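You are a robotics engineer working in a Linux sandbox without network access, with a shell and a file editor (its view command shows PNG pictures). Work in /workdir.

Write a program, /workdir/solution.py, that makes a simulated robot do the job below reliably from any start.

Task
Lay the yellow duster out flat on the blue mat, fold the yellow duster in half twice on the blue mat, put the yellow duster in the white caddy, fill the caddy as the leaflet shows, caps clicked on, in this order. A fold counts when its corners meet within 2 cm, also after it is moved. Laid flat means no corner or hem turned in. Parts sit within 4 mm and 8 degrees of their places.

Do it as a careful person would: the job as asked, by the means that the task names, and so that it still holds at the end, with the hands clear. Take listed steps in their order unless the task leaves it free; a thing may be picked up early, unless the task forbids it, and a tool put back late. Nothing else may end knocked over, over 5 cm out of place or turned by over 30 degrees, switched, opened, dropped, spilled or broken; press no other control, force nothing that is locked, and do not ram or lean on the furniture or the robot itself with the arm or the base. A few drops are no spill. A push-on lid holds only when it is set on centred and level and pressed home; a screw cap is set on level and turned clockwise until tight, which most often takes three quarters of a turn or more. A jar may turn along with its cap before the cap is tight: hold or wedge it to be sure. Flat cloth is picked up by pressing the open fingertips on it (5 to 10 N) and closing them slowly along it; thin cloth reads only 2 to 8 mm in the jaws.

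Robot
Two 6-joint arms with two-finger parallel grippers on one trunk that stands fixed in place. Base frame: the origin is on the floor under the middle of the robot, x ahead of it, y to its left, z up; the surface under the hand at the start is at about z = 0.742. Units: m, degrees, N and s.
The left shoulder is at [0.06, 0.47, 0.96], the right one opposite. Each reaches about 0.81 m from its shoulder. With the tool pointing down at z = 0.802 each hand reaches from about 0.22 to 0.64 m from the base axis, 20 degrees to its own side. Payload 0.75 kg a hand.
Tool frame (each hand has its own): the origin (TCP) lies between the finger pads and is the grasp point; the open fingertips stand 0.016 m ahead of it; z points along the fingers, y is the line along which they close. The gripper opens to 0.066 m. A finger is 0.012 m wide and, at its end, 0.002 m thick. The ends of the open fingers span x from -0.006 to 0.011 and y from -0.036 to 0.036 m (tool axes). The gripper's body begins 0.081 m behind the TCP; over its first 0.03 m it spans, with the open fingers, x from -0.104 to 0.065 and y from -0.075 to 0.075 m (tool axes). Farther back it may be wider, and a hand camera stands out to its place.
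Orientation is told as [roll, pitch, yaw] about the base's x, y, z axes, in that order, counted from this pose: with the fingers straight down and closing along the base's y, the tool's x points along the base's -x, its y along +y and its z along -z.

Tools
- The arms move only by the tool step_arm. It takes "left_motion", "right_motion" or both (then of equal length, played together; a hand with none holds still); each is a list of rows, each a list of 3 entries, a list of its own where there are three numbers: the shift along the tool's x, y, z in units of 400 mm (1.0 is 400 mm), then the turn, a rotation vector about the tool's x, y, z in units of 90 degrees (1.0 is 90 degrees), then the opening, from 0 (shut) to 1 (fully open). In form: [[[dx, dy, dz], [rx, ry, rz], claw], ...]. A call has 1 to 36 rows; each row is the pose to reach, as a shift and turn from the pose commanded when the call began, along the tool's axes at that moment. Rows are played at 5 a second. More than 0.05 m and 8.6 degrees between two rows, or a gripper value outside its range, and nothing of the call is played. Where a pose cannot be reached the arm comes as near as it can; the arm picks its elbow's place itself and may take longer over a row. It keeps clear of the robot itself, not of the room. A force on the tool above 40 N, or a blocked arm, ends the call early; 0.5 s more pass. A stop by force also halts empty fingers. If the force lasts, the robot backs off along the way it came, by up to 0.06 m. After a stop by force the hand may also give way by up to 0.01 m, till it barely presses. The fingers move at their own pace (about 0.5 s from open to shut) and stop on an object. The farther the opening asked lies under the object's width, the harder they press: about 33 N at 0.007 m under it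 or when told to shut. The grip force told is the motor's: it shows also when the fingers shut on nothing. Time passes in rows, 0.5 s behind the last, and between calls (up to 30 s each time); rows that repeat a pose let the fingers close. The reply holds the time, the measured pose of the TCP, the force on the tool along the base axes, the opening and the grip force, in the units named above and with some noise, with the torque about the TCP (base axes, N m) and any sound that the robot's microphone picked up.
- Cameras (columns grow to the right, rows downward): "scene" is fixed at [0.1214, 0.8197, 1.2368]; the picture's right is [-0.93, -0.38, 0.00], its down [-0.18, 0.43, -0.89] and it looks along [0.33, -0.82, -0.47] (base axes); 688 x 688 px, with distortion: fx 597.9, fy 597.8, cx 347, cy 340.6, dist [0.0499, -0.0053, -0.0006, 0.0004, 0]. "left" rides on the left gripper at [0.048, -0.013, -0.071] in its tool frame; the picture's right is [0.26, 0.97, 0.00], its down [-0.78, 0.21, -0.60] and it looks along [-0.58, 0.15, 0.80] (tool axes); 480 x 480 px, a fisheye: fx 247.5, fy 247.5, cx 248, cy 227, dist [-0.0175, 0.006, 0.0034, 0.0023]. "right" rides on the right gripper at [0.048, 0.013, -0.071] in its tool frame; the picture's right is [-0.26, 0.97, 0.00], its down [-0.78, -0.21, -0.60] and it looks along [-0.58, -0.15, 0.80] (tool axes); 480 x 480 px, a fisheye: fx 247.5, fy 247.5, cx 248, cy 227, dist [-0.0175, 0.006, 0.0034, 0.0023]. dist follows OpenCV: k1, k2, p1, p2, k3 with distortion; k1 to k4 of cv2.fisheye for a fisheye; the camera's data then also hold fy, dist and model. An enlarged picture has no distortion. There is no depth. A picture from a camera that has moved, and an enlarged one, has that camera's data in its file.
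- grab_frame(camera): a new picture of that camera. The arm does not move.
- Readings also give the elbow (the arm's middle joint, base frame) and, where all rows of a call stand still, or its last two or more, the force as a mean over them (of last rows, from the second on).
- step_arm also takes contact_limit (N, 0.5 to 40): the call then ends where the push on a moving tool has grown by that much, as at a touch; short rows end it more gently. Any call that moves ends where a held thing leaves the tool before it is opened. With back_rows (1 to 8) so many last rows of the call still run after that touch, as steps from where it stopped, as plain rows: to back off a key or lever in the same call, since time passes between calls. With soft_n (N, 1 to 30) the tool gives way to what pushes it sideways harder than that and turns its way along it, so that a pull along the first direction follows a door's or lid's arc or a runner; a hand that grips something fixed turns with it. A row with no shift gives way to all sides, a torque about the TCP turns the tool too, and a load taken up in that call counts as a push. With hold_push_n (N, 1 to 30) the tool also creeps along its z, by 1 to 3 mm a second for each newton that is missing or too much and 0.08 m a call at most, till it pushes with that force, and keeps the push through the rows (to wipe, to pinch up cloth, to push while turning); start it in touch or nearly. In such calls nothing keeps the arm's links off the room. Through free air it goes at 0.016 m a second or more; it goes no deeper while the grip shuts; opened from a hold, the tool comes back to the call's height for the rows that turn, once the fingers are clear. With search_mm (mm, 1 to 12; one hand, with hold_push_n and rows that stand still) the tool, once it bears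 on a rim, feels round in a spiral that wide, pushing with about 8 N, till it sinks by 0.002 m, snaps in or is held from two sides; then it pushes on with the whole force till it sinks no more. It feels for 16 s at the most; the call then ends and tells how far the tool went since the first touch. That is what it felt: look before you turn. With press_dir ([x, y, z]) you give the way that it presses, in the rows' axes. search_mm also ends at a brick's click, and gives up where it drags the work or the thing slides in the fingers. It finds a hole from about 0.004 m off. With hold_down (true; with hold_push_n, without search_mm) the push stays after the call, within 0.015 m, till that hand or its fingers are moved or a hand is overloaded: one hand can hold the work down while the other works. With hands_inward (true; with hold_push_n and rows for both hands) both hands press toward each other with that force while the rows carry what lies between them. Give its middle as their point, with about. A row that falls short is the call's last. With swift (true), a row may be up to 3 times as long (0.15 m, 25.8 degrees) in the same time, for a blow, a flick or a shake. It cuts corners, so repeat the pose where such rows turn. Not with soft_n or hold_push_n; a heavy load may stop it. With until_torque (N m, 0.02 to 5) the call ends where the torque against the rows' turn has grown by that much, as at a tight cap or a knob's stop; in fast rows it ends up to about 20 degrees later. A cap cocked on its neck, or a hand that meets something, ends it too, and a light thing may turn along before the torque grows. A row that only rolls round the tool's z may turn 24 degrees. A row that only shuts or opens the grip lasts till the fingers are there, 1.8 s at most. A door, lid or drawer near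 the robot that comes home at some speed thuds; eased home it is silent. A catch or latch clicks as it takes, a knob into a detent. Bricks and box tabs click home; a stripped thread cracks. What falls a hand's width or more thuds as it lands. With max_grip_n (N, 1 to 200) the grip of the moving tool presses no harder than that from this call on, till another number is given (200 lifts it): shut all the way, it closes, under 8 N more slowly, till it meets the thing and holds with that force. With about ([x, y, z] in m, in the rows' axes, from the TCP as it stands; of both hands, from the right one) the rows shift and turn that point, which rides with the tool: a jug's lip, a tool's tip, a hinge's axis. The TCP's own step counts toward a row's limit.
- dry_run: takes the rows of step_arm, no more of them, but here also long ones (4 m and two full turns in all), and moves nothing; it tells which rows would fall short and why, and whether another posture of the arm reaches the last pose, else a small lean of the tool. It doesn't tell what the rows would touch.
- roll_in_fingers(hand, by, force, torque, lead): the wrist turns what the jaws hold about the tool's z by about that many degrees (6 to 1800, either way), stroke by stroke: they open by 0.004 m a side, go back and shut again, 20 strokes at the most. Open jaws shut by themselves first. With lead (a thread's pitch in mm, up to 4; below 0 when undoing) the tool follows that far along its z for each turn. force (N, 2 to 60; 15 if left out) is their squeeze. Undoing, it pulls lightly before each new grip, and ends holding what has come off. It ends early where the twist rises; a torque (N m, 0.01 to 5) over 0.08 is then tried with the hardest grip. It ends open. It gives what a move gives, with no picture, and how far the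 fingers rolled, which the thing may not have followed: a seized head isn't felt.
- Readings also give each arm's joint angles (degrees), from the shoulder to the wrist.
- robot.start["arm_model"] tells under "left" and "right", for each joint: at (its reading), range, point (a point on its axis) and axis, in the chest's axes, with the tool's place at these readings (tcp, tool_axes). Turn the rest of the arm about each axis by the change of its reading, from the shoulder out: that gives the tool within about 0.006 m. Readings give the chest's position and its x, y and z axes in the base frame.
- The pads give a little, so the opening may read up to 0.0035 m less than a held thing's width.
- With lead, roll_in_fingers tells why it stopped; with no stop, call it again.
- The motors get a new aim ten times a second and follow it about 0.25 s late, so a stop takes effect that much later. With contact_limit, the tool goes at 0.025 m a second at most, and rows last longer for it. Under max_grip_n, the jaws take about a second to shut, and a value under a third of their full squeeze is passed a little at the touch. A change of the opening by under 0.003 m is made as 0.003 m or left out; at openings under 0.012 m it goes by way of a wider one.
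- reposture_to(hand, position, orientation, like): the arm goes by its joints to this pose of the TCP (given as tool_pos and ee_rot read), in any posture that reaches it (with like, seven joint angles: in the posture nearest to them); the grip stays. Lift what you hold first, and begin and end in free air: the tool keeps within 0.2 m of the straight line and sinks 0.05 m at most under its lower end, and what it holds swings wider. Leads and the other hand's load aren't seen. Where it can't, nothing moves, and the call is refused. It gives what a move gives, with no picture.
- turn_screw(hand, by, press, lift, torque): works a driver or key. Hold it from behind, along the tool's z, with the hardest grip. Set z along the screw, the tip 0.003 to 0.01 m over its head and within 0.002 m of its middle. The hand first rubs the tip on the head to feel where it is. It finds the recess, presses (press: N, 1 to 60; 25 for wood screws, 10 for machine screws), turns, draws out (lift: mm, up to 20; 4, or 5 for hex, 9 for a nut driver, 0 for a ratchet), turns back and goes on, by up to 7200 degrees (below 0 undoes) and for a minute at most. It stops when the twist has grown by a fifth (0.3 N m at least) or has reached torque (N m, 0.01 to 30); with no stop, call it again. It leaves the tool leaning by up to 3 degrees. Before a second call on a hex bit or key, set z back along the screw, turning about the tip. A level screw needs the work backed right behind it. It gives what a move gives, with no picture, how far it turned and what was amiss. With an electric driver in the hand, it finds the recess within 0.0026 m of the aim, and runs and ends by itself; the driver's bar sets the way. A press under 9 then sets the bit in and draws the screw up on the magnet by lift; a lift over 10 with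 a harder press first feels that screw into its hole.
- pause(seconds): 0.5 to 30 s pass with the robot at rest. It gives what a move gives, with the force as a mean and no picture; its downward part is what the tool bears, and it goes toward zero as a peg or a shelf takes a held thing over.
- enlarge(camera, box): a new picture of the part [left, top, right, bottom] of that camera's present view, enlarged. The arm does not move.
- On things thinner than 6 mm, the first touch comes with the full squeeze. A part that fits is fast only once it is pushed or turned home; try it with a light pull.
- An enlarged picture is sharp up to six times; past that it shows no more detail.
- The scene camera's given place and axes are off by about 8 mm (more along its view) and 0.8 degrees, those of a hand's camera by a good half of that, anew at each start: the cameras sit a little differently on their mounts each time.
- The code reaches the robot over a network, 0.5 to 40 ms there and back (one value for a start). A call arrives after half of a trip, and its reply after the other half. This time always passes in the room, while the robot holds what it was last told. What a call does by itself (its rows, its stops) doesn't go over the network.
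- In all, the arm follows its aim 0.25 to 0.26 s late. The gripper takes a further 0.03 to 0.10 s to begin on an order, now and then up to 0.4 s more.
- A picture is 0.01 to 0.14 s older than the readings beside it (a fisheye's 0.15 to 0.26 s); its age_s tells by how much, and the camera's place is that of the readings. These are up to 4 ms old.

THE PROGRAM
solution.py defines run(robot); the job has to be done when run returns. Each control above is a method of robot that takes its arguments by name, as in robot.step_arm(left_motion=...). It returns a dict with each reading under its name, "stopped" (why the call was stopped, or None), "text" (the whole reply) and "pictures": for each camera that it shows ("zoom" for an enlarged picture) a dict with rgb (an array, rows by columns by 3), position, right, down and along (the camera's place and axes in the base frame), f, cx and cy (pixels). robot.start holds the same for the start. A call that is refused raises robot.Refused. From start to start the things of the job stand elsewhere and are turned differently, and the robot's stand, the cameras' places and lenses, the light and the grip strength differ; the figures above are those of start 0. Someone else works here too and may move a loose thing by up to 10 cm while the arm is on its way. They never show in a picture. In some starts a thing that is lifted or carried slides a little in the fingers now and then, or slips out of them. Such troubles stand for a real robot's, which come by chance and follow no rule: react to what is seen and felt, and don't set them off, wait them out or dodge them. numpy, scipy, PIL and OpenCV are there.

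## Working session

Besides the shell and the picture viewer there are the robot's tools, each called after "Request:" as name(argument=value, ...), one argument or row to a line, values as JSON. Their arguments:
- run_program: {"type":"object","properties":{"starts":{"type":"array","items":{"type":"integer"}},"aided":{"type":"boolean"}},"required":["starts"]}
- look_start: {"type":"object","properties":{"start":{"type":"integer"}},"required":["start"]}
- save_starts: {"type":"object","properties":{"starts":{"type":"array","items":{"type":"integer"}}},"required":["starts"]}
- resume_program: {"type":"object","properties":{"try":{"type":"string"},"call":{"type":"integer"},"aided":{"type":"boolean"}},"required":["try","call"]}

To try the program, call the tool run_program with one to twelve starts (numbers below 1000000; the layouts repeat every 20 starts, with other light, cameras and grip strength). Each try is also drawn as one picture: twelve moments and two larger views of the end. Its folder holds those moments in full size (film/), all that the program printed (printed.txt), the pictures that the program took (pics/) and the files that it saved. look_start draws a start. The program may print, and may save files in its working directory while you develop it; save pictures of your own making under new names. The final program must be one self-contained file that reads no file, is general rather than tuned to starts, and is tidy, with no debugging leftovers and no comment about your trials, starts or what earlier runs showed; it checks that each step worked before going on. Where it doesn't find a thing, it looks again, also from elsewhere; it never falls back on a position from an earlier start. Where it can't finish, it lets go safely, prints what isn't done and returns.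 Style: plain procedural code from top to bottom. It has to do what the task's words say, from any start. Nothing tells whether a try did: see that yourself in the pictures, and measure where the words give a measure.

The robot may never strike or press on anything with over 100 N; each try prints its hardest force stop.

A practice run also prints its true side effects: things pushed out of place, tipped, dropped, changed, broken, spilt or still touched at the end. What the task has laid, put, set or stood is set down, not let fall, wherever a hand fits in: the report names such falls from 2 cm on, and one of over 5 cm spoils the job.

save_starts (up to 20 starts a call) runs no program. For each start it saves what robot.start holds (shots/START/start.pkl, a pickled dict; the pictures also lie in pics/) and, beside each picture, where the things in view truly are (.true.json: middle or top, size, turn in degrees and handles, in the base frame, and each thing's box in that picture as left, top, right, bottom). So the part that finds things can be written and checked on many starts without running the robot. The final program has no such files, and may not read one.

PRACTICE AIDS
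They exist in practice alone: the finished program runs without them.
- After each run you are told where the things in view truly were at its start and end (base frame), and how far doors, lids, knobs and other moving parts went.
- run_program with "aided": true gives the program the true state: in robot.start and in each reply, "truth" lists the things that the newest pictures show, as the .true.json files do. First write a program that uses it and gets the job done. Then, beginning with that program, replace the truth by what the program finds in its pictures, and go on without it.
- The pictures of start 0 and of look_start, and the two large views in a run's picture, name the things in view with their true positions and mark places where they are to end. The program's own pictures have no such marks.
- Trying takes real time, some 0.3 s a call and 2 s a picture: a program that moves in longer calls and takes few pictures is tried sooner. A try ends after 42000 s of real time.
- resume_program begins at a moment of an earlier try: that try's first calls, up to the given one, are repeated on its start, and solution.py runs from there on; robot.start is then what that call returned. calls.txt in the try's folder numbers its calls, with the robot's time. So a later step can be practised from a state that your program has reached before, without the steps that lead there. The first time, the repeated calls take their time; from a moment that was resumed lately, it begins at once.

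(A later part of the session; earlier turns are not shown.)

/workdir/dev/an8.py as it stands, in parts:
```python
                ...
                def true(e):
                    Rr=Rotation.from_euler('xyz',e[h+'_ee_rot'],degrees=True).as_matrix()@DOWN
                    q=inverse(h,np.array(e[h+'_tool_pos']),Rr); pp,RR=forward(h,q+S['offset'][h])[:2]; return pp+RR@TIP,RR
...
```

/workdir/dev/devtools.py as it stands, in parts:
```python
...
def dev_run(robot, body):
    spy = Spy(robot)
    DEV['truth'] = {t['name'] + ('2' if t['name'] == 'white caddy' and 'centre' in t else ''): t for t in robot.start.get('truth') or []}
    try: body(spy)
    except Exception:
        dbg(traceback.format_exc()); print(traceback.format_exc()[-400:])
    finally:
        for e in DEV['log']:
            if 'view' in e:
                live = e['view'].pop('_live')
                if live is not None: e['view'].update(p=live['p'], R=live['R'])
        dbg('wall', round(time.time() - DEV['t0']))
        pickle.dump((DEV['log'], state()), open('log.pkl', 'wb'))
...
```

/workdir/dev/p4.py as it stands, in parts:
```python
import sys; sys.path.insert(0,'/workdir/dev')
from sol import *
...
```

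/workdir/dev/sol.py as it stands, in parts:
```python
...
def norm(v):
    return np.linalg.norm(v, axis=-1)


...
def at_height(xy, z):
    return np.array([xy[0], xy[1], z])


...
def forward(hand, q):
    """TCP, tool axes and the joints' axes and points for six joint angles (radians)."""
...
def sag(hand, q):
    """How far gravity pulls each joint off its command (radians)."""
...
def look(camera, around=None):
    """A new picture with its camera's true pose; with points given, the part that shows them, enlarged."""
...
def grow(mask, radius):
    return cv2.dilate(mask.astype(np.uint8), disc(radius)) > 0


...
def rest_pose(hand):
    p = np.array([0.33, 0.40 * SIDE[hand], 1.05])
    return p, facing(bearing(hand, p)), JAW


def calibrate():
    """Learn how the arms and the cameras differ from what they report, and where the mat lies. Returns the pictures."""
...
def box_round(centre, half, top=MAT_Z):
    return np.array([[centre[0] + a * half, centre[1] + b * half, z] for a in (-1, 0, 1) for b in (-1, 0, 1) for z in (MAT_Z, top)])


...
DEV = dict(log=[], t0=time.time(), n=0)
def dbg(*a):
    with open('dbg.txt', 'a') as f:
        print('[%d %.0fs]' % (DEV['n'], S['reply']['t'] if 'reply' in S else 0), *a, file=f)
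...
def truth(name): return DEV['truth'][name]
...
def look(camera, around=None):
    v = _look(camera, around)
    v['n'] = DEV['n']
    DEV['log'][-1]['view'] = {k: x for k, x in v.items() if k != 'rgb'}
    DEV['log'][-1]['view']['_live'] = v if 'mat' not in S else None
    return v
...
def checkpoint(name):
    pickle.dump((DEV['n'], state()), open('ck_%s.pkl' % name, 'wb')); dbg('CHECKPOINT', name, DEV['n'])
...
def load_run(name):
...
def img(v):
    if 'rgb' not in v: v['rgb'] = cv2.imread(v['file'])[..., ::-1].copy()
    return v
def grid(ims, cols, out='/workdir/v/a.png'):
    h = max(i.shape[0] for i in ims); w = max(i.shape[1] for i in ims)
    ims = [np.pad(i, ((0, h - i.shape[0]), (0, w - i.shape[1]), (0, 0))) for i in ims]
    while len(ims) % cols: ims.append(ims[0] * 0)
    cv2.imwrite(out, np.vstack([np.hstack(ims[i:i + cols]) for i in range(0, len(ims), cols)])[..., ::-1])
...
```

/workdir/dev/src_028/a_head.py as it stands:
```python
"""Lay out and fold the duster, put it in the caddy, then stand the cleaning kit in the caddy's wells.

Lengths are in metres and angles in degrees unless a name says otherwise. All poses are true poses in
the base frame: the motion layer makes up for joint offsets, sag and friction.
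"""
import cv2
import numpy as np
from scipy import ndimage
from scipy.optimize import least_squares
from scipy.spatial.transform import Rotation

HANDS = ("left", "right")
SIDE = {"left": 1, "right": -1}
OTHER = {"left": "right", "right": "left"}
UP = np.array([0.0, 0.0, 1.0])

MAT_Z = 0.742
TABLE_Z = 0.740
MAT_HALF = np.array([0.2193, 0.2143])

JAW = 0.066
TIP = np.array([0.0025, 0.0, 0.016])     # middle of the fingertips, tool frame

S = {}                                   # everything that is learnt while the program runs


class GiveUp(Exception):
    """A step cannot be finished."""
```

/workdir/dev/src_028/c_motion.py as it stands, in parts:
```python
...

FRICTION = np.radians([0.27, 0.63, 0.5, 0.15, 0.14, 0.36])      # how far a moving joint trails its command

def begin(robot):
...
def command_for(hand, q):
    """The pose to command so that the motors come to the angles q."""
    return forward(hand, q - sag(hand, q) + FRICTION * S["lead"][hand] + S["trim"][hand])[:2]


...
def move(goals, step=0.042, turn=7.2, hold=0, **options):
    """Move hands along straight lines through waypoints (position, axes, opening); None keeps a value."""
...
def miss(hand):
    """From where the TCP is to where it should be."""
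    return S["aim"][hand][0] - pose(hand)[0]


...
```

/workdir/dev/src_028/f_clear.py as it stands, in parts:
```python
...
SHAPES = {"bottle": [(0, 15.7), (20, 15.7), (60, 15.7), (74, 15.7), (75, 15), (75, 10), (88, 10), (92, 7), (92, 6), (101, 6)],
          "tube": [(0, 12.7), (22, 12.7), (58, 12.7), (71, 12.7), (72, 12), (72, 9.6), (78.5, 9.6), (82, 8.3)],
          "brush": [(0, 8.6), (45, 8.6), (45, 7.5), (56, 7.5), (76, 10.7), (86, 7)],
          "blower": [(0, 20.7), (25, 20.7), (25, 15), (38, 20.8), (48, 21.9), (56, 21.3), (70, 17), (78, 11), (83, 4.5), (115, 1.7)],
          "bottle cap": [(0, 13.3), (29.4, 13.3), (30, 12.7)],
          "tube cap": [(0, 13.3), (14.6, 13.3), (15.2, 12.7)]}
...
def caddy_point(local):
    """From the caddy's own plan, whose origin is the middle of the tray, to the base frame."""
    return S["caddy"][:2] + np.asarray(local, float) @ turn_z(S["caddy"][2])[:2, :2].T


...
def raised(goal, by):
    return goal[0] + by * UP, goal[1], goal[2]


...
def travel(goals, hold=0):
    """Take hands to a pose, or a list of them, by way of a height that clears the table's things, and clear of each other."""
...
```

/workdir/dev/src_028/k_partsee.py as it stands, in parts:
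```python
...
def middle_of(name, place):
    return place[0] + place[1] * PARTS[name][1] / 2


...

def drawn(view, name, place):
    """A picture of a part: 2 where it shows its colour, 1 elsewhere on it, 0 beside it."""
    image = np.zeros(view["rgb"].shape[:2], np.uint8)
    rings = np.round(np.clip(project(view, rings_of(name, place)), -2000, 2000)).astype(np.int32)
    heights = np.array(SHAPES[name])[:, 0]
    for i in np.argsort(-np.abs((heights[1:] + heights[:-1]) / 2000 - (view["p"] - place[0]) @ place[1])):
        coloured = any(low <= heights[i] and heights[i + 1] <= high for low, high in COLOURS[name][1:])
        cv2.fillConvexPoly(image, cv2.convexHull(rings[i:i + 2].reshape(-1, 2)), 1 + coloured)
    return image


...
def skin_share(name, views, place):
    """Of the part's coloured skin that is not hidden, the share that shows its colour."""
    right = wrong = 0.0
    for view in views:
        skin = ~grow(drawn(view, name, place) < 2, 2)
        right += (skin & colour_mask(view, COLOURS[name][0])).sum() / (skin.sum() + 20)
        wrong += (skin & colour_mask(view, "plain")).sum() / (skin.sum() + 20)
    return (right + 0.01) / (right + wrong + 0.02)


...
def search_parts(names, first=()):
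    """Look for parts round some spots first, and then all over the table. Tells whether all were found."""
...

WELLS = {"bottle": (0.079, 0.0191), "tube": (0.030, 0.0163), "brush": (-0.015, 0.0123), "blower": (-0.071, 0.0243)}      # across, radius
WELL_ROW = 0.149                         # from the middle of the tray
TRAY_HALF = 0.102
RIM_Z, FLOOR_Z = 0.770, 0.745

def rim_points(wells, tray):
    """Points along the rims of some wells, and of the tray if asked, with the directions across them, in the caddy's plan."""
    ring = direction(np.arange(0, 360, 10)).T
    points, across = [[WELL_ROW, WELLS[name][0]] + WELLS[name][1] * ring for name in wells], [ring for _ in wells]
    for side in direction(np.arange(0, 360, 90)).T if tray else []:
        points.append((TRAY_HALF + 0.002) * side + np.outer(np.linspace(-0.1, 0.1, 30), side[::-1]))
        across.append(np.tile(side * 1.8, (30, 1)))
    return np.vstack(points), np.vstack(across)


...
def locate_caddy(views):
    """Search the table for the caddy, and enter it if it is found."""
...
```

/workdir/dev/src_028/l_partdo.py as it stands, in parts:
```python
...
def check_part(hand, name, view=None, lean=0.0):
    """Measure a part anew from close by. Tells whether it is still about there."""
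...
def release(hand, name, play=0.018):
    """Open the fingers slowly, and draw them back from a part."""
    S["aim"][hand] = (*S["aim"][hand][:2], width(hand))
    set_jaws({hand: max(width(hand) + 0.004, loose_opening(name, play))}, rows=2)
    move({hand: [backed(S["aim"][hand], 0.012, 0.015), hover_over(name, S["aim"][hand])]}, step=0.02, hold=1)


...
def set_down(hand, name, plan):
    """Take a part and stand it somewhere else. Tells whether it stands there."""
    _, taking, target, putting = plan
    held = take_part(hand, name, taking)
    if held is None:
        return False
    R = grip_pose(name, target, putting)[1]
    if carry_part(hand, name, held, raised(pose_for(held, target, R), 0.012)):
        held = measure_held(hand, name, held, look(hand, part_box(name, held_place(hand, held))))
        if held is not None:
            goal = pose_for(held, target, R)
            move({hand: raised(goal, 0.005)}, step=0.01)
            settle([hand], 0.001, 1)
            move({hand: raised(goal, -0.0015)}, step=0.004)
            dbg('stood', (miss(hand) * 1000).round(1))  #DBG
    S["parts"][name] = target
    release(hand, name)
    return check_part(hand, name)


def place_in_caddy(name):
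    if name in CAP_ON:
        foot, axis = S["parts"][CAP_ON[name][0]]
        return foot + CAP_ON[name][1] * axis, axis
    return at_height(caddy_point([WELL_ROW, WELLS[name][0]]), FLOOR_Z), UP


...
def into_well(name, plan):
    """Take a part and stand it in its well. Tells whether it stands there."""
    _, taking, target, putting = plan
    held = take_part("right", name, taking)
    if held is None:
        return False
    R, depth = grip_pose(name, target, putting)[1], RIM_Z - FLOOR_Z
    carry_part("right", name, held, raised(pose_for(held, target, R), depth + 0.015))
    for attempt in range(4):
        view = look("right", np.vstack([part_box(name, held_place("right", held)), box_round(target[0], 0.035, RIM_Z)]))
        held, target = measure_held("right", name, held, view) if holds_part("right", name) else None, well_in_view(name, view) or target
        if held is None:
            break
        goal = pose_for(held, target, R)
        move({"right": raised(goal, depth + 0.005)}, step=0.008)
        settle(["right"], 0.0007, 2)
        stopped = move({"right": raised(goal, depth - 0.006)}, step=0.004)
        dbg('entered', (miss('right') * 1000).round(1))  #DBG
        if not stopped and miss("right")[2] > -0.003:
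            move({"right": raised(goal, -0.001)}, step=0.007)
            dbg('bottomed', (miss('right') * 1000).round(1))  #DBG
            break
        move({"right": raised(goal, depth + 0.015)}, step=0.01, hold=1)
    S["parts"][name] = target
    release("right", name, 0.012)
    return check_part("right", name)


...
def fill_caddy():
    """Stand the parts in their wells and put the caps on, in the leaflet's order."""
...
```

```bash
cd /workdir && python3 - <<'E'
import re
def sub(f,a,b,n=1):
    s=open(f).read(); assert s.count(a)>=1,(f,a); open(f,'w').write(s.replace(a,b) if n==0 else s.replace(a,b,n))
sub('src/c_motion.py','''FRICTION = np.radians([0.27, 0.63, 0.5, 0.15, 0.14, 0.36])      # how far a moving joint trails its command''',
'''FRICTION = np.radians([0.28, 0.27, 0.48, 0.14, 0.14, 0.34])     # how far a moving joint trails its command, without load''')
sub('src/c_motion.py','''    return forward(hand, q - sag(hand, q) + FRICTION * S["lead"][hand] + S["trim"][hand])[:2]''',
'''    load = sag(hand, q)
    trailing = (FRICTION + [0, 0.48, 0, 0, 0, 0] * np.abs(load)) * S["lead"][hand]
    return forward(hand, q - load * [1, 1.08, 1, 1, 1, 1] + trailing + S["trim"][hand])[:2]''')
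sub('src/k_partsee.py','''WELLS = {"bottle": (0.079, 0.0191)''','''WELLS = {"bottle": (0.0785, 0.0191)''')
sub('src/k_partsee.py','WELL_ROW = 0.149 ','WELL_ROW = 0.147 ')
sub('src/k_partsee.py','''    """A picture of a part: 2 where it shows its colour, 1 elsewhere on it, 0 beside it."""
''','''    """A picture of a part: 2 where it shows its colour, 1 elsewhere on it, 0 beside it."""
    sunk = 1000 * (RIM_Z - place[0][2]) if in_well(name, place, 0.015) else 0
''')
sub('src/k_partsee.py','''any(low <= heights[i] and heights[i + 1] <= high for''','''any(max(low, sunk - 3) <= heights[i] and heights[i + 1] <= high for''')
sub('src/k_partsee.py','''def drawn(view, name, place):''','''def in_well(name, place, tolerance):
    return name in WELLS and "caddy" in S and norm(place[0] - well_floor(name)) < tolerance


def drawn(view, name, place):''')
sub('src/k_partsee.py','''        skin = ~grow(drawn(view, name, place) < 2, 2)
''','''        skin = ~grow(drawn(view, name, place) < 2, 2)
        for other, there in S["parts"].items():
            if other != name and norm(middle_of(other, there) - view["p"]) < norm(middle_of(name, place) - view["p"]):
                skin &= drawn(view, other, there) == 0
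''')
sub('src/k_partsee.py','''def rim_points(''','''def well_floor(name):
    return at_height(caddy_point([WELL_ROW, WELLS[name][0]]), FLOOR_Z)


def rim_points(''')
sub('src/a_head.py','PLACEHOLDER','') if False else None
sub('src/f_clear.py','"brush": [(0, 8.6), (45, 8.6)','"brush": [(0, 8.6), (25, 8.6), (45, 8.6)')
sub('src/l_partdo.py','''    return at_height(caddy_point([WELL_ROW, WELLS[name][0]]), FLOOR_Z), UP''','''    return well_floor(name), UP''')
sub('src/l_partdo.py','''        stopped = move({"right": raised(goal, depth - 0.006)}, step=0.004)
        dbg('entered', (miss('right') * 1000).round(1))  #DBG
        if not stopped and miss("right")[2] > -0.003:''','''        stopped = move({"right": raised(goal, depth - 0.01)}, step=0.004)
        dbg('entered', (miss('right') * 1000).round(1), S['reply']['right_force'])  #DBG
        if not stopped and miss("right")[2] > -0.0065:''')
sub('src/l_partdo.py','''    S["parts"][name] = target
    release("right", name, 0.012)
    return check_part("right", name)''','''    S["parts"][name] = target
    release("right", name, 0.012)
    return check_part("right", name) and in_well(name, S["parts"][name], 0.008)''')
E
cat > dev/e9.py <<'E'
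_fixed = fixed_balls
def fixed_balls():
    c = np.array(DEV['heap']); return np.vstack([_fixed(), [[c[0] + a, c[1] + b, 0.755, 0.045] for a in (-.04, .03) for b in (-.04, .04)]])
def body(robot):
    DEV['heap'] = None
    begin(robot); views = calibrate(); DEV['heap'] = truth('yellow duster')['centre']
    locate_caddy([v for v in views if v['camera'] == 'right'])
    search_parts(list(SHAPES)); checkpoint('found')
    fill_caddy()
    travel({h: rest_pose(h) for h in HANDS}); look('scene', box_round(caddy_point([WELL_ROW, 0]), 0.1, 0.86))
E
python3 build.py dev/e9.py && python3 dev/m5.py 0 1 2>&1 | tail -5
```

```text
0 1s L bole c0.3 t10 | R bole c0.0 t25 h59/23 | L tube c0.2 t40 | R tube c0.3 t25 h47/49 | L brsh c0.0 t25 | R brsh c1.2 t25 h59/44 | L bler c0.0 t25 | R bler c0.4 t35 h59/23 | L boap c0.7 t25 | R boap c0.7 t25 h47/23 | L tuap c0.7 t25 | R tuap c0.8 t25 h59/49
1 1s L bole c0.0 t25 | R bole c0.2 t40 h61/28 | L tube c0.1 t25 | R tube c0.6 t40 h61/54 | L brsh c0.0 t25 | R brsh c1.4 t40 h61/35 | L bler c0.3 t40 | R bler c0.5 t40 h51/31 | L boap c0.7 t25 | R boap c1.0 t40 h51/28 | L tuap c0.8 t35 | R tuap c1.2 t40 h51/54
```

Request:
run_program(
  starts=[2100,2201,2314,2406],
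  aided=true,
)

```text
start 2100: the program ran to its end; ended at 196 s after 142 calls; force stops 0; side effects: none; picture: runs/030_start2100/film.png
truly, at the start (base frame, m): yellow duster middle [0.327, 0.369, 0.758], its own corners [[0.385, 0.414, 0.741], [0.435, 0.328, 0.741], [0.224, 0.361, 0.745], [0.305, 0.459, 0.746]], 26% lying open; blue mat top [0.466, 0.01, 0.742], turned -90.0 degrees; white caddy top [0.419, -0.325, 0.745], turned -90.0 degrees; screen mist bottle middle [0.575, 0.375, 0.79], turned 123.0 degrees; swab tube middle [0.727, 0.25, 0.781], turned -96.0 degrees; lens brush middle [0.638, 0.394, 0.783], turned -24.0 degrees; air blower middle [0.509, 0.355, 0.797], turned -179.0 degrees; bottle cap middle [0.666, 0.273, 0.755], turned -170.0 degrees; tube cap middle [0.523, 0.292, 0.747], turned -34.0 degrees; white caddy middle [0.456, -0.325, 0.755], turned -90.0 degrees
truly, at the end (base frame, m): yellow duster middle [0.327, 0.369, 0.758], its own corners [[0.385, 0.414, 0.741], [0.435, 0.328, 0.741], [0.224, 0.361, 0.745], [0.305, 0.459, 0.746]], 26% lying open; blue mat top [0.466, 0.01, 0.742], turned -90.0 degrees; white caddy top [0.419, -0.325, 0.745], turned -90.0 degrees; screen mist bottle middle [0.59, -0.233, 0.804], turned 59.0 degrees; swab tube middle [0.727, 0.25, 0.781], turned -96.0 degrees; lens brush middle [0.638, 0.394, 0.783], turned -24.0 degrees; air blower middle [0.509, 0.355, 0.797], turned -179.0 degrees; bottle cap middle [0.666, 0.273, 0.755], turned -170.0 degrees; tube cap middle [0.523, 0.292, 0.747], turned -34.0 degrees; green plug middle [0.312, -0.52, 0.745], turned -90.0 degrees; white caddy middle [0.456, -0.325, 0.755], turned -90.0 degrees; orange plug middle [0.315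, -0.565, 0.744], turned -90.0 degrees; green lead middle [0.446, -0.52, 0.742]; orange lead middle [0.446, -0.565, 0.742]; yellow plug middle [0.314, -0.61, 0.745], turned -90.0 degrees; yellow lead middle [0.446, -0.61, 0.742]
Traceback (most recent call last):
  File "solution.py", line 1872, in dev_run
    try: body(spy)
         ~~~~^^^^^
  File "solution.py", line 1948, in body
    fill_caddy()
    ~~~~~~~~~~^^
  File "solution.py", line 1830, in fill_caddy
    raise GiveUp("the %s is not in its place" % name)
<run_path>.GiveUp: the bottle is not in its place

start 2201: the program ran to its end; ended at 298 s after 215 calls; force stops 0; side effects: none; picture: runs/030_start2201/film.png
truly, at the start (base frame, m): yellow duster middle [0.426, 0.451, 0.761], its own corners [[0.469, 0.486, 0.741], [0.521, 0.429, 0.743], [0.393, 0.472, 0.794], [0.363, 0.538, 0.742]], 19% lying open; blue mat top [0.566, 0.11, 0.742], turned -90.0 degrees; white caddy top [0.519, -0.225, 0.745], turned -90.0 degrees; screen mist bottle middle [0.572, 0.397, 0.79], turned 58.0 degrees; swab tube middle [0.649, 0.429, 0.781], turned -156.0 degrees; lens brush middle [0.647, 0.492, 0.783], turned -173.0 degrees; air blower middle [0.758, 0.528, 0.797], turned -164.0 degrees; bottle cap middle [0.671, 0.367, 0.755], turned 152.0 degrees; tube cap middle [0.742, 0.429, 0.747], turned -61.0 degrees; white caddy middle [0.556, -0.225, 0.755], turned -90.0 degrees
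truly, at the end (base frame, m): yellow duster middle [0.426, 0.451, 0.761], its own corners [[0.469, 0.486, 0.741], [0.521, 0.429, 0.743], [0.393, 0.472, 0.794], [0.363, 0.538, 0.742]], 19% lying open; blue mat top [0.566, 0.11, 0.742], turned -90.0 degrees; white caddy top [0.517, -0.226, 0.745], turned -90.0 degrees; screen mist bottle middle [0.664, -0.147, 0.795], turned -8.0 degrees; swab tube middle [0.649, 0.429, 0.781], turned -156.0 degrees; lens brush middle [0.647, 0.492, 0.783], turned -173.0 degrees; air blower middle [0.758, 0.528, 0.797], turned -164.0 degrees; bottle cap middle [0.671, 0.367, 0.755], turned 152.0 degrees; tube cap middle [0.742, 0.429, 0.747], turned -61.0 degrees; green plug middle [0.412, -0.42, 0.745], turned -90.0 degrees; orange plug middle [0.414, -0.465, 0.744], turned -90.0 degrees; yellow plug middle [0.414, -0.51, 0.745], turned -90.0 degrees; green lead middle [0.546, -0.421, 0.742]; orange lead middle [0.546, -0.465, 0.742]; yellow lead middle [0.546, -0.51, 0.742]; white caddy middle [0.554, -0.226, 0.755], turned -90.0 degrees
Traceback (most recent call last):
  File "solution.py", line 1872, in dev_run
    try: body(spy)
         ~~~~^^^^^
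  File "solution.py", line 1948, in body
    fill_caddy()
    ~~~~~~~~~~^^
  File "solution.py", line 1830, in fill_caddy
    raise GiveUp("the %s is not in its place" % name)
<run_path>.GiveUp: the bottle is not in its place

start 2314: the program ran to its end; ended at 197 s after 142 calls; force stops 0; side effects: none; picture: runs/030_start2314/film.png
truly, at the start (base frame, m): yellow duster middle [0.344, 0.231, 0.762], its own corners [[0.392, 0.272, 0.741], [0.441, 0.188, 0.741], [0.317, 0.243, 0.795], [0.328, 0.332, 0.741]], 21% lying open; blue mat top [0.466, -0.09, 0.742], turned -90.0 degrees; white caddy top [0.419, -0.425, 0.745], turned -90.0 degrees; screen mist bottle middle [0.552, 0.344, 0.79], turned -71.0 degrees; swab tube middle [0.777, 0.228, 0.781], turned 135.0 degrees; lens brush middle [0.6, 0.192, 0.783], turned -119.0 degrees; air blower middle [0.486, 0.246, 0.797], turned -171.0 degrees; bottle cap middle [0.696, 0.239, 0.755], turned -151.0 degrees; tube cap middle [0.609, 0.275, 0.747], turned -159.0 degrees
truly, at the end (base frame, m): yellow duster middle [0.344, 0.231, 0.762], its own corners [[0.392, 0.272, 0.741], [0.441, 0.188, 0.741], [0.317, 0.243, 0.795], [0.328, 0.332, 0.741]], 21% lying open; blue mat top [0.466, -0.09, 0.742], turned -90.0 degrees; white caddy top [0.419, -0.425, 0.745], turned -90.0 degrees; screen mist bottle middle [0.565, -0.348, 0.795], turned -156.0 degrees; swab tube middle [0.777, 0.228, 0.781], turned 135.0 degrees; lens brush middle [0.6, 0.192, 0.783], turned -119.0 degrees; air blower middle [0.486, 0.246, 0.797], turned -171.0 degrees; bottle cap middle [0.696, 0.239, 0.755], turned -151.0 degrees; tube cap middle [0.609, 0.275, 0.747], turned -159.0 degrees; white caddy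 middle [0.456, -0.425, 0.755], turned -90.0 degrees; green plug middle [0.312, -0.62, 0.745], turned -90.0 degrees; green lead middle [0.446, -0.621, 0.742]; orange plug middle [0.314, -0.665, 0.744], turned -90.0 degrees; orange lead middle [0.446, -0.665, 0.742]; yellow plug middle [0.314, -0.71, 0.745], turned -90.0 degrees; green plug middle [0.58, -0.62, 0.745], turned -90.0 degrees
Traceback (most recent call last):
  File "solution.py", line 1872, in dev_run
    try: body(spy)
         ~~~~^^^^^
  File "solution.py", line 1948, in body
    fill_caddy()
    ~~~~~~~~~~^^
  File "solution.py", line 1830, in fill_caddy
    raise GiveUp("the %s is not in its place" % name)
<run_path>.GiveUp: the bottle is not in its place

start 2406: the program ran to its end; ended at 168 s after 124 calls; force stops 0; side effects: none; picture: runs/030_start2406/film.png
truly, at the start (base frame, m): yellow duster middle [0.377, 0.298, 0.763], its own corners [[0.417, 0.361, 0.741], [0.469, 0.269, 0.741], [0.351, 0.322, 0.791], [0.288, 0.343, 0.741]], 20% lying open; blue mat top [0.516, -0.04, 0.742], turned -90.0 degrees; white caddy top [0.469, -0.375, 0.745], turned -90.0 degrees; screen mist bottle middle [0.701, 0.258, 0.79], turned -175.0 degrees; swab tube middle [0.556, 0.229, 0.781], turned -33.0 degrees; lens brush middle [0.522, 0.295, 0.783], turned -158.0 degrees; air blower middle [0.624, 0.235, 0.797], turned -145.0 degrees; bottle cap middle [0.701, 0.357, 0.755], turned 58.0 degrees; tube cap middle [0.592, 0.299, 0.747], turned -160.0 degrees; white caddy middle [0.506, -0.375, 0.755], turned -90.0 degrees
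truly, at the end (base frame, m): yellow duster middle [0.377, 0.298, 0.763], its own corners [[0.417, 0.361, 0.741], [0.469, 0.269, 0.741], [0.351, 0.322, 0.791], [0.288, 0.343, 0.741]], 20% lying open; blue mat top [0.516, -0.04, 0.742], turned -90.0 degrees; white caddy top [0.469, -0.375, 0.745], turned -90.0 degrees; screen mist bottle middle [0.616, -0.297, 0.795], turned 157.0 degrees; swab tube middle [0.556, 0.229, 0.781], turned -33.0 degrees; lens brush middle [0.522, 0.295, 0.783], turned -158.0 degrees; air blower middle [0.624, 0.235, 0.797], turned -145.0 degrees; bottle cap middle [0.701, 0.357, 0.755], turned 58.0 degrees; tube cap middle [0.592, 0.299, 0.747], turned -160.0 degrees; green plug middle [0.362, -0.57, 0.745], turned -90.0 degrees; white caddy middle [0.506, -0.375, 0.755], turned -90.0 degrees; orange plug middle [0.365, -0.615, 0.744], turned -90.0 degrees; green lead middle [0.496, -0.57, 0.742]; yellow plug middle [0.364, -0.66, 0.745], turned -90.0 degrees; orange lead middle [0.496, -0.615, 0.742]; yellow lead middle [0.496, -0.66, 0.742]
Traceback (most recent call last):
  File "solution.py", line 1872, in dev_run
    try: body(spy)
         ~~~~^^^^^
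  File "solution.py", line 1948, in body
    fill_caddy()
    ~~~~~~~~~~^^
  File "solution.py", line 1830, in fill_caddy
    raise GiveUp("the %s is not in its place" % name)
<run_path>.GiveUp: the bottle is not in its place
```

```bash
cd /workdir && sed -i 's/dbg(traceback.format_exc()); print(traceback.format_exc()\[-400:\])/dbg(traceback.format_exc()); print(traceback.format_exc().strip().split("\\n")[-1])/' dev/devtools.py; for s in 2100 2406; do grep -v located runs/030_start$s/dbg.txt | sed -n 3,26p | cut -c1-170; echo; done
```

```text
[29 29s] plan right bottle None
[29 29s] plan left bottle (np.float64(0.3), array([-26.03 ,  10.   ,   0.002]), array([0.367, 0.048, 0.742]))
[31 34s] checked bottle 0.93 [3.0, 1.1, 0.0] err [1.4, -1.8, 0.5] tilt 0.0/0
[35 38s] gripped bottle [-26.03   10.      0.002] 0.0302 13.2 [ 0.6 -0.9  1.1]
[35 38s] carry 0.08
[37 43s] held bottle 0.98 [-0.1, -0.3, 3.4] [-3.5, -0.4, 0.7] err [2.0, -5.7, -1.4] tilt 4.2/1 0.0302
[40 46s] stood [ 0.9 -1.8 -0.7]
[43 48s] checked bottle 0.99 [-2.0, 2.9, 0.1] err [0.7, -1.8, 0.6] tilt 0.0/0
[43 48s] plan right bottle (np.float64(0.0), array([59.662, 25.   ,  0.002]), array([23.738, 25.   ,  0.002]))
[45 52s] checked bottle 0.99 [-2.4, 1.6, 0.1] err [-1.7, -0.2, 0.8] tilt 0.0/0
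[49 57s] gripped bottle [59.662 25.     0.002] 0.0302 12.7 [-1.9 -0.5 -2.3]
[49 57s] carry 0.06
[50 57s] STOP stopped in row 5 (right hand): the held thing left the tool; the commanded pose is now the measured one
[51 59s] well bottle -1.7 -3.3 [2.2, -1.4, 0.2]
[54 62s] checked bottle 0.01 [0.0, 0.0, 0.0] err [194.7, -296.6, 3.5] tilt 0.0/0
[61 71s] plan right bottle (np.float64(0.0), array([58.936, 25.   ,  0.002]), array([23.738, 25.   ,  0.002]))
[63 75s] checked bottle 0.99 [-1.8, 2.6, 0.1] err [-1.2, -0.1, 0.6] tilt 0.0/0
[65 78s] gripped bottle [58.936 25.     0.002] 0.0302 12.4 [-1.  -2.2 -0.7]
[65 78s] carry 0.06
[67 82s] held bottle 0.98 [-1.0, 0.3, 7.9] [0.5, 0.3, -0.2] err [2.3, 3.2, -5.6] tilt 0.6/1 0.0302
[67 82s] well bottle 13.7 11.1 [-0.2, 0.7, 0.6]
[71 86s] entered [ 0.4  0.4 -3.6] [-0.7, 0.3, 5.2]
[72 87s] bottomed [ -7.   -2.1 -15.5]
[75 91s] checked bottle 0.76 [7.2, 4.4, 0.1] err [-17.2, -7.0, -7.8] tilt 0.0/41

[29 30s] plan right bottle None
[29 30s] plan left bottle (np.float64(1.26), array([-47.904,  35.   ,   0.002]), array([0.489, 0.004, 0.742]))
[31 35s] checked bottle 0.97 [0.6, 0.9, -0.0] err [-0.3, 0.6, 0.5] tilt 0.0/0
[35 40s] gripped bottle [-47.904  35.      0.002] 0.03 15.4 [2.2 0.6 1.8]
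[35 40s] carry 0.08
[37 44s] held bottle 0.84 [0.0, 0.2, 2.3] [0.1, -0.2, -0.1] err [1.7, -1.6, -1.9] tilt 0.2/0 0.03
[40 47s] stood [0.5 0.8 0.1]
[43 50s] checked bottle 0.93 [-1.7, 1.1, 0.1] err [0.7, -0.6, 0.6] tilt 0.0/0
[43 50s] plan right bottle (np.float64(0.0), array([48.039, 25.   ,  0.002]), array([17.63 , 25.   ,  0.002]))
[45 53s] checked bottle 0.99 [0.7, 1.8, 0.1] err [1.3, 1.2, 0.7] tilt 0.0/0
[49 58s] gripped bottle [48.039 25.     0.002] 0.0305 14.8 [-1.   1.1  0.3]
[49 58s] carry 0.06
[51 62s] held bottle 0.98 [0.9, 1.1, 2.9] [0.1, -0.6, -0.1] err [2.7, 1.7, -4.6] tilt 0.5/1 0.0305
[51 62s] well bottle 13.4 9.7 [-0.2, 0.3, -0.6]
[55 66s] entered [ 0.  -0.2 -1.6] [0.1, 0.4, 1.6]
[56 67s] bottomed [-0.2 -0.1 -2.3]
[59 70s] checked bottle 0.62 [9.2, -1.1, -0.1] err [10.3, 0.2, -0.2] tilt 0.0/0
[124 167s] Traceback (most recent call last):
  File "solution.py", line 1872, in dev_run
    try: body(spy)
         ~~~~^^^^^
  File "solution.py", line 1948, in body
    fill_caddy()
    ~~~~~~~~~~^^
```

```bash
cd /workdir && cat dev/p4.py | head -30; cat > dev/p6.py <<'E'
import sys; sys.path.insert(0,'/workdir/dev')
from sol import *
# p6.py size cols run:n[:part] ...   pictures by call number
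ims=[]; size=int(sys.argv[1])
for a in sys.argv[3:]:
    run,n=a.split(':')[:2]; log,vs=load_run('*'.join(run.split('_'))); v=img(min(vs,key=lambda v:abs(v['n']-int(n))))
    im=cv2.resize(v['rgb'],(size,size),interpolation=cv2.INTER_AREA); cv2.putText(im,'%s n%d'%(run,v['n']),(3,12),0,.42,(255,0,255),1); ims.append(im)
grid(ims,int(sys.argv[2]))
E
python3 dev/p6.py 400 3 030_2406:51 030_2406:59 030_2314:59 030_2100:51 030_2100:67 030_2100:75
```

```text
import sys; sys.path.insert(0,'/workdir/dev')
from sol import *
def overlay(v,name,place,n=600):
    k=n/v['rgb'].shape[0]; im=cv2.resize(v['rgb'],(n,n),interpolation=cv2.INTER_CUBIC)
    for ring in rings_of(name,place,48):
        for p in project(v,ring): cv2.circle(im,(int((p[0]+.5)*k),int((p[1]+.5)*k)),1,(255,0,255),-1)
    return im
if __name__=='__main__':
  ims=[]
  for run,idx in [a.split(':') for a in sys.argv[1:]]:
    log,vs=load_run('027_start'+run); L=[v for v in vs if v['camera']=='left' and 'model' not in v][2:]
    names=list(S['parts'])
    for i in map(int,idx.split(',')):
        v=img(L[i]); name=names[i//2 if run=='1200' else i]; t=time.time()
        place,q=fit_part(name,[v],(S['parts'][name],UP),[.004,.004,.001,0,0,0])
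        print(run,name,((place[0]-S['parts'][name])*1000).round(1),round(q,2),round(time.time()-t,2))
        ims.append(overlay(v,name,place))
  grid(ims,3)
```

View /workdir/v/a.png

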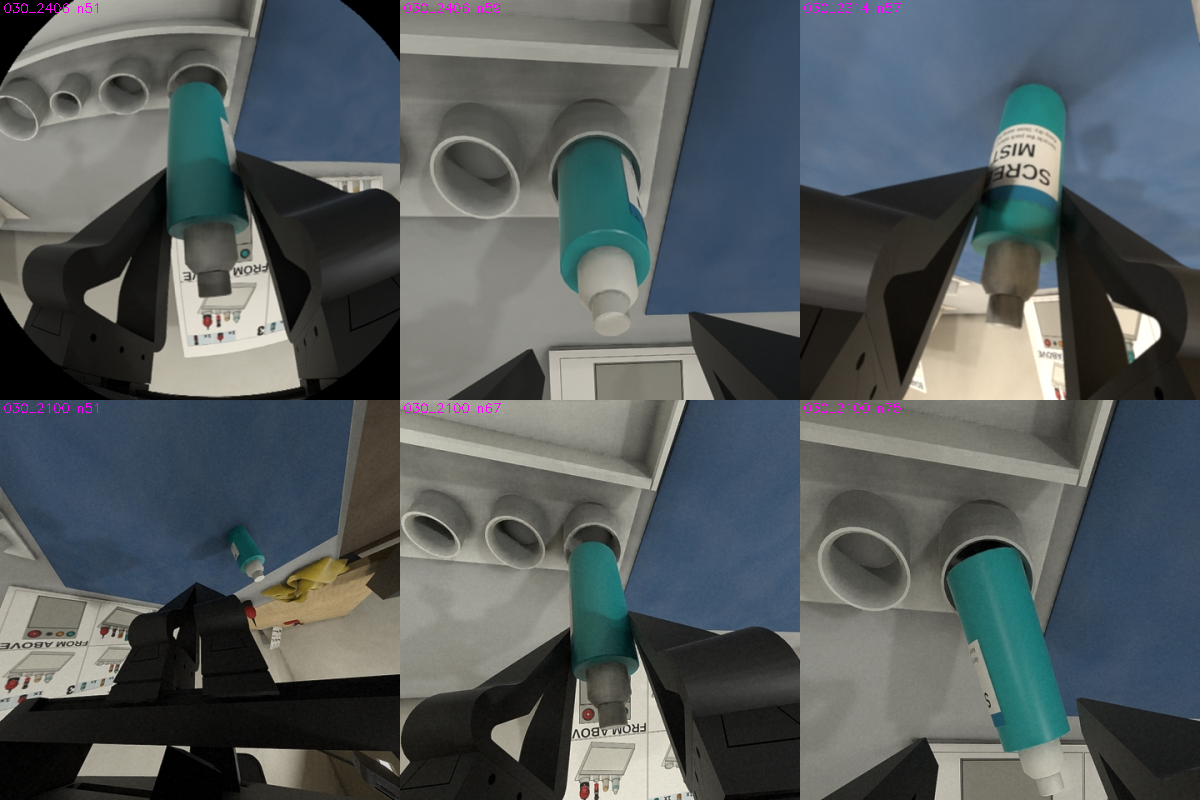

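```bash
cd /workdir && python3 - <<'E'
import glob,json,numpy as np
out=[]
for f in sorted(glob.glob('runs/*/pics/000_scene.json')):
    j=json.load(open(f)); out.append((int(f.split('start')[1].split('/')[0]),np.round(j['position'],2).tolist(),round(j['f'])))
out=sorted(set((a%20,a,tuple(b),c) for a,b,c in out))
print(len(out)); print('; '.join('%d:%s f%d'%(a,b,c) for _,a,b,c in out[::4]))
E
ls runs/030_start2100/film | head -20; grep -n "size" -A0 shots/0/*scene*.true.json | head -3; python3 -c "
import json,glob
for t in json.load(open(glob.glob('/workdir/shots/0/*scene*.true.json')[0])): print(t['name'],t.get('size'))" 2>&1 | head -12
```

```text
43
0:(0.12, 0.82, 1.24) f598; 2100:(0.0, 1.17, 1.22) f919; 2001:(0.22, 0.98, 1.15) f561; 3:(0.19, -0.9, 1.13) f673; 204:(0.4, 0.9, 1.13) f530; 1606:(-0.06, 1.47, 1.19) f919; 8:(0.06, -0.9, 1.2) f646; 810:(0.06, -0.78, 1.29) f649; 1013:(0.19, -0.89, 1.21) f695; 1414:(0.05, -0.84, 1.34) f810; 1518:(0.2, 0.93, 1.1) f524
00_0s.png
01_10s.png
02_34s.png
03_48s.png
04_59s.png
05_82s.png
06_92s.png
07_116s.png
08_132s.png
09_147s.png
10_177s.png
11_196s.png
Traceback (most recent call last):
  File "<string>", line 3, in <module>
    for t in json.load(open(glob.glob('/workdir/shots/0/*scene*.true.json')[0])): print(t['name'],t.get('size'))
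                            ~~~~~~~~~~~~~~~~~~~~~~~~~~~~~~~~~~~~~~~~~~~~~~~^^^
IndexError: list index out of rangegrep: shots/0/*scene*.true.json: No such file or directory
```

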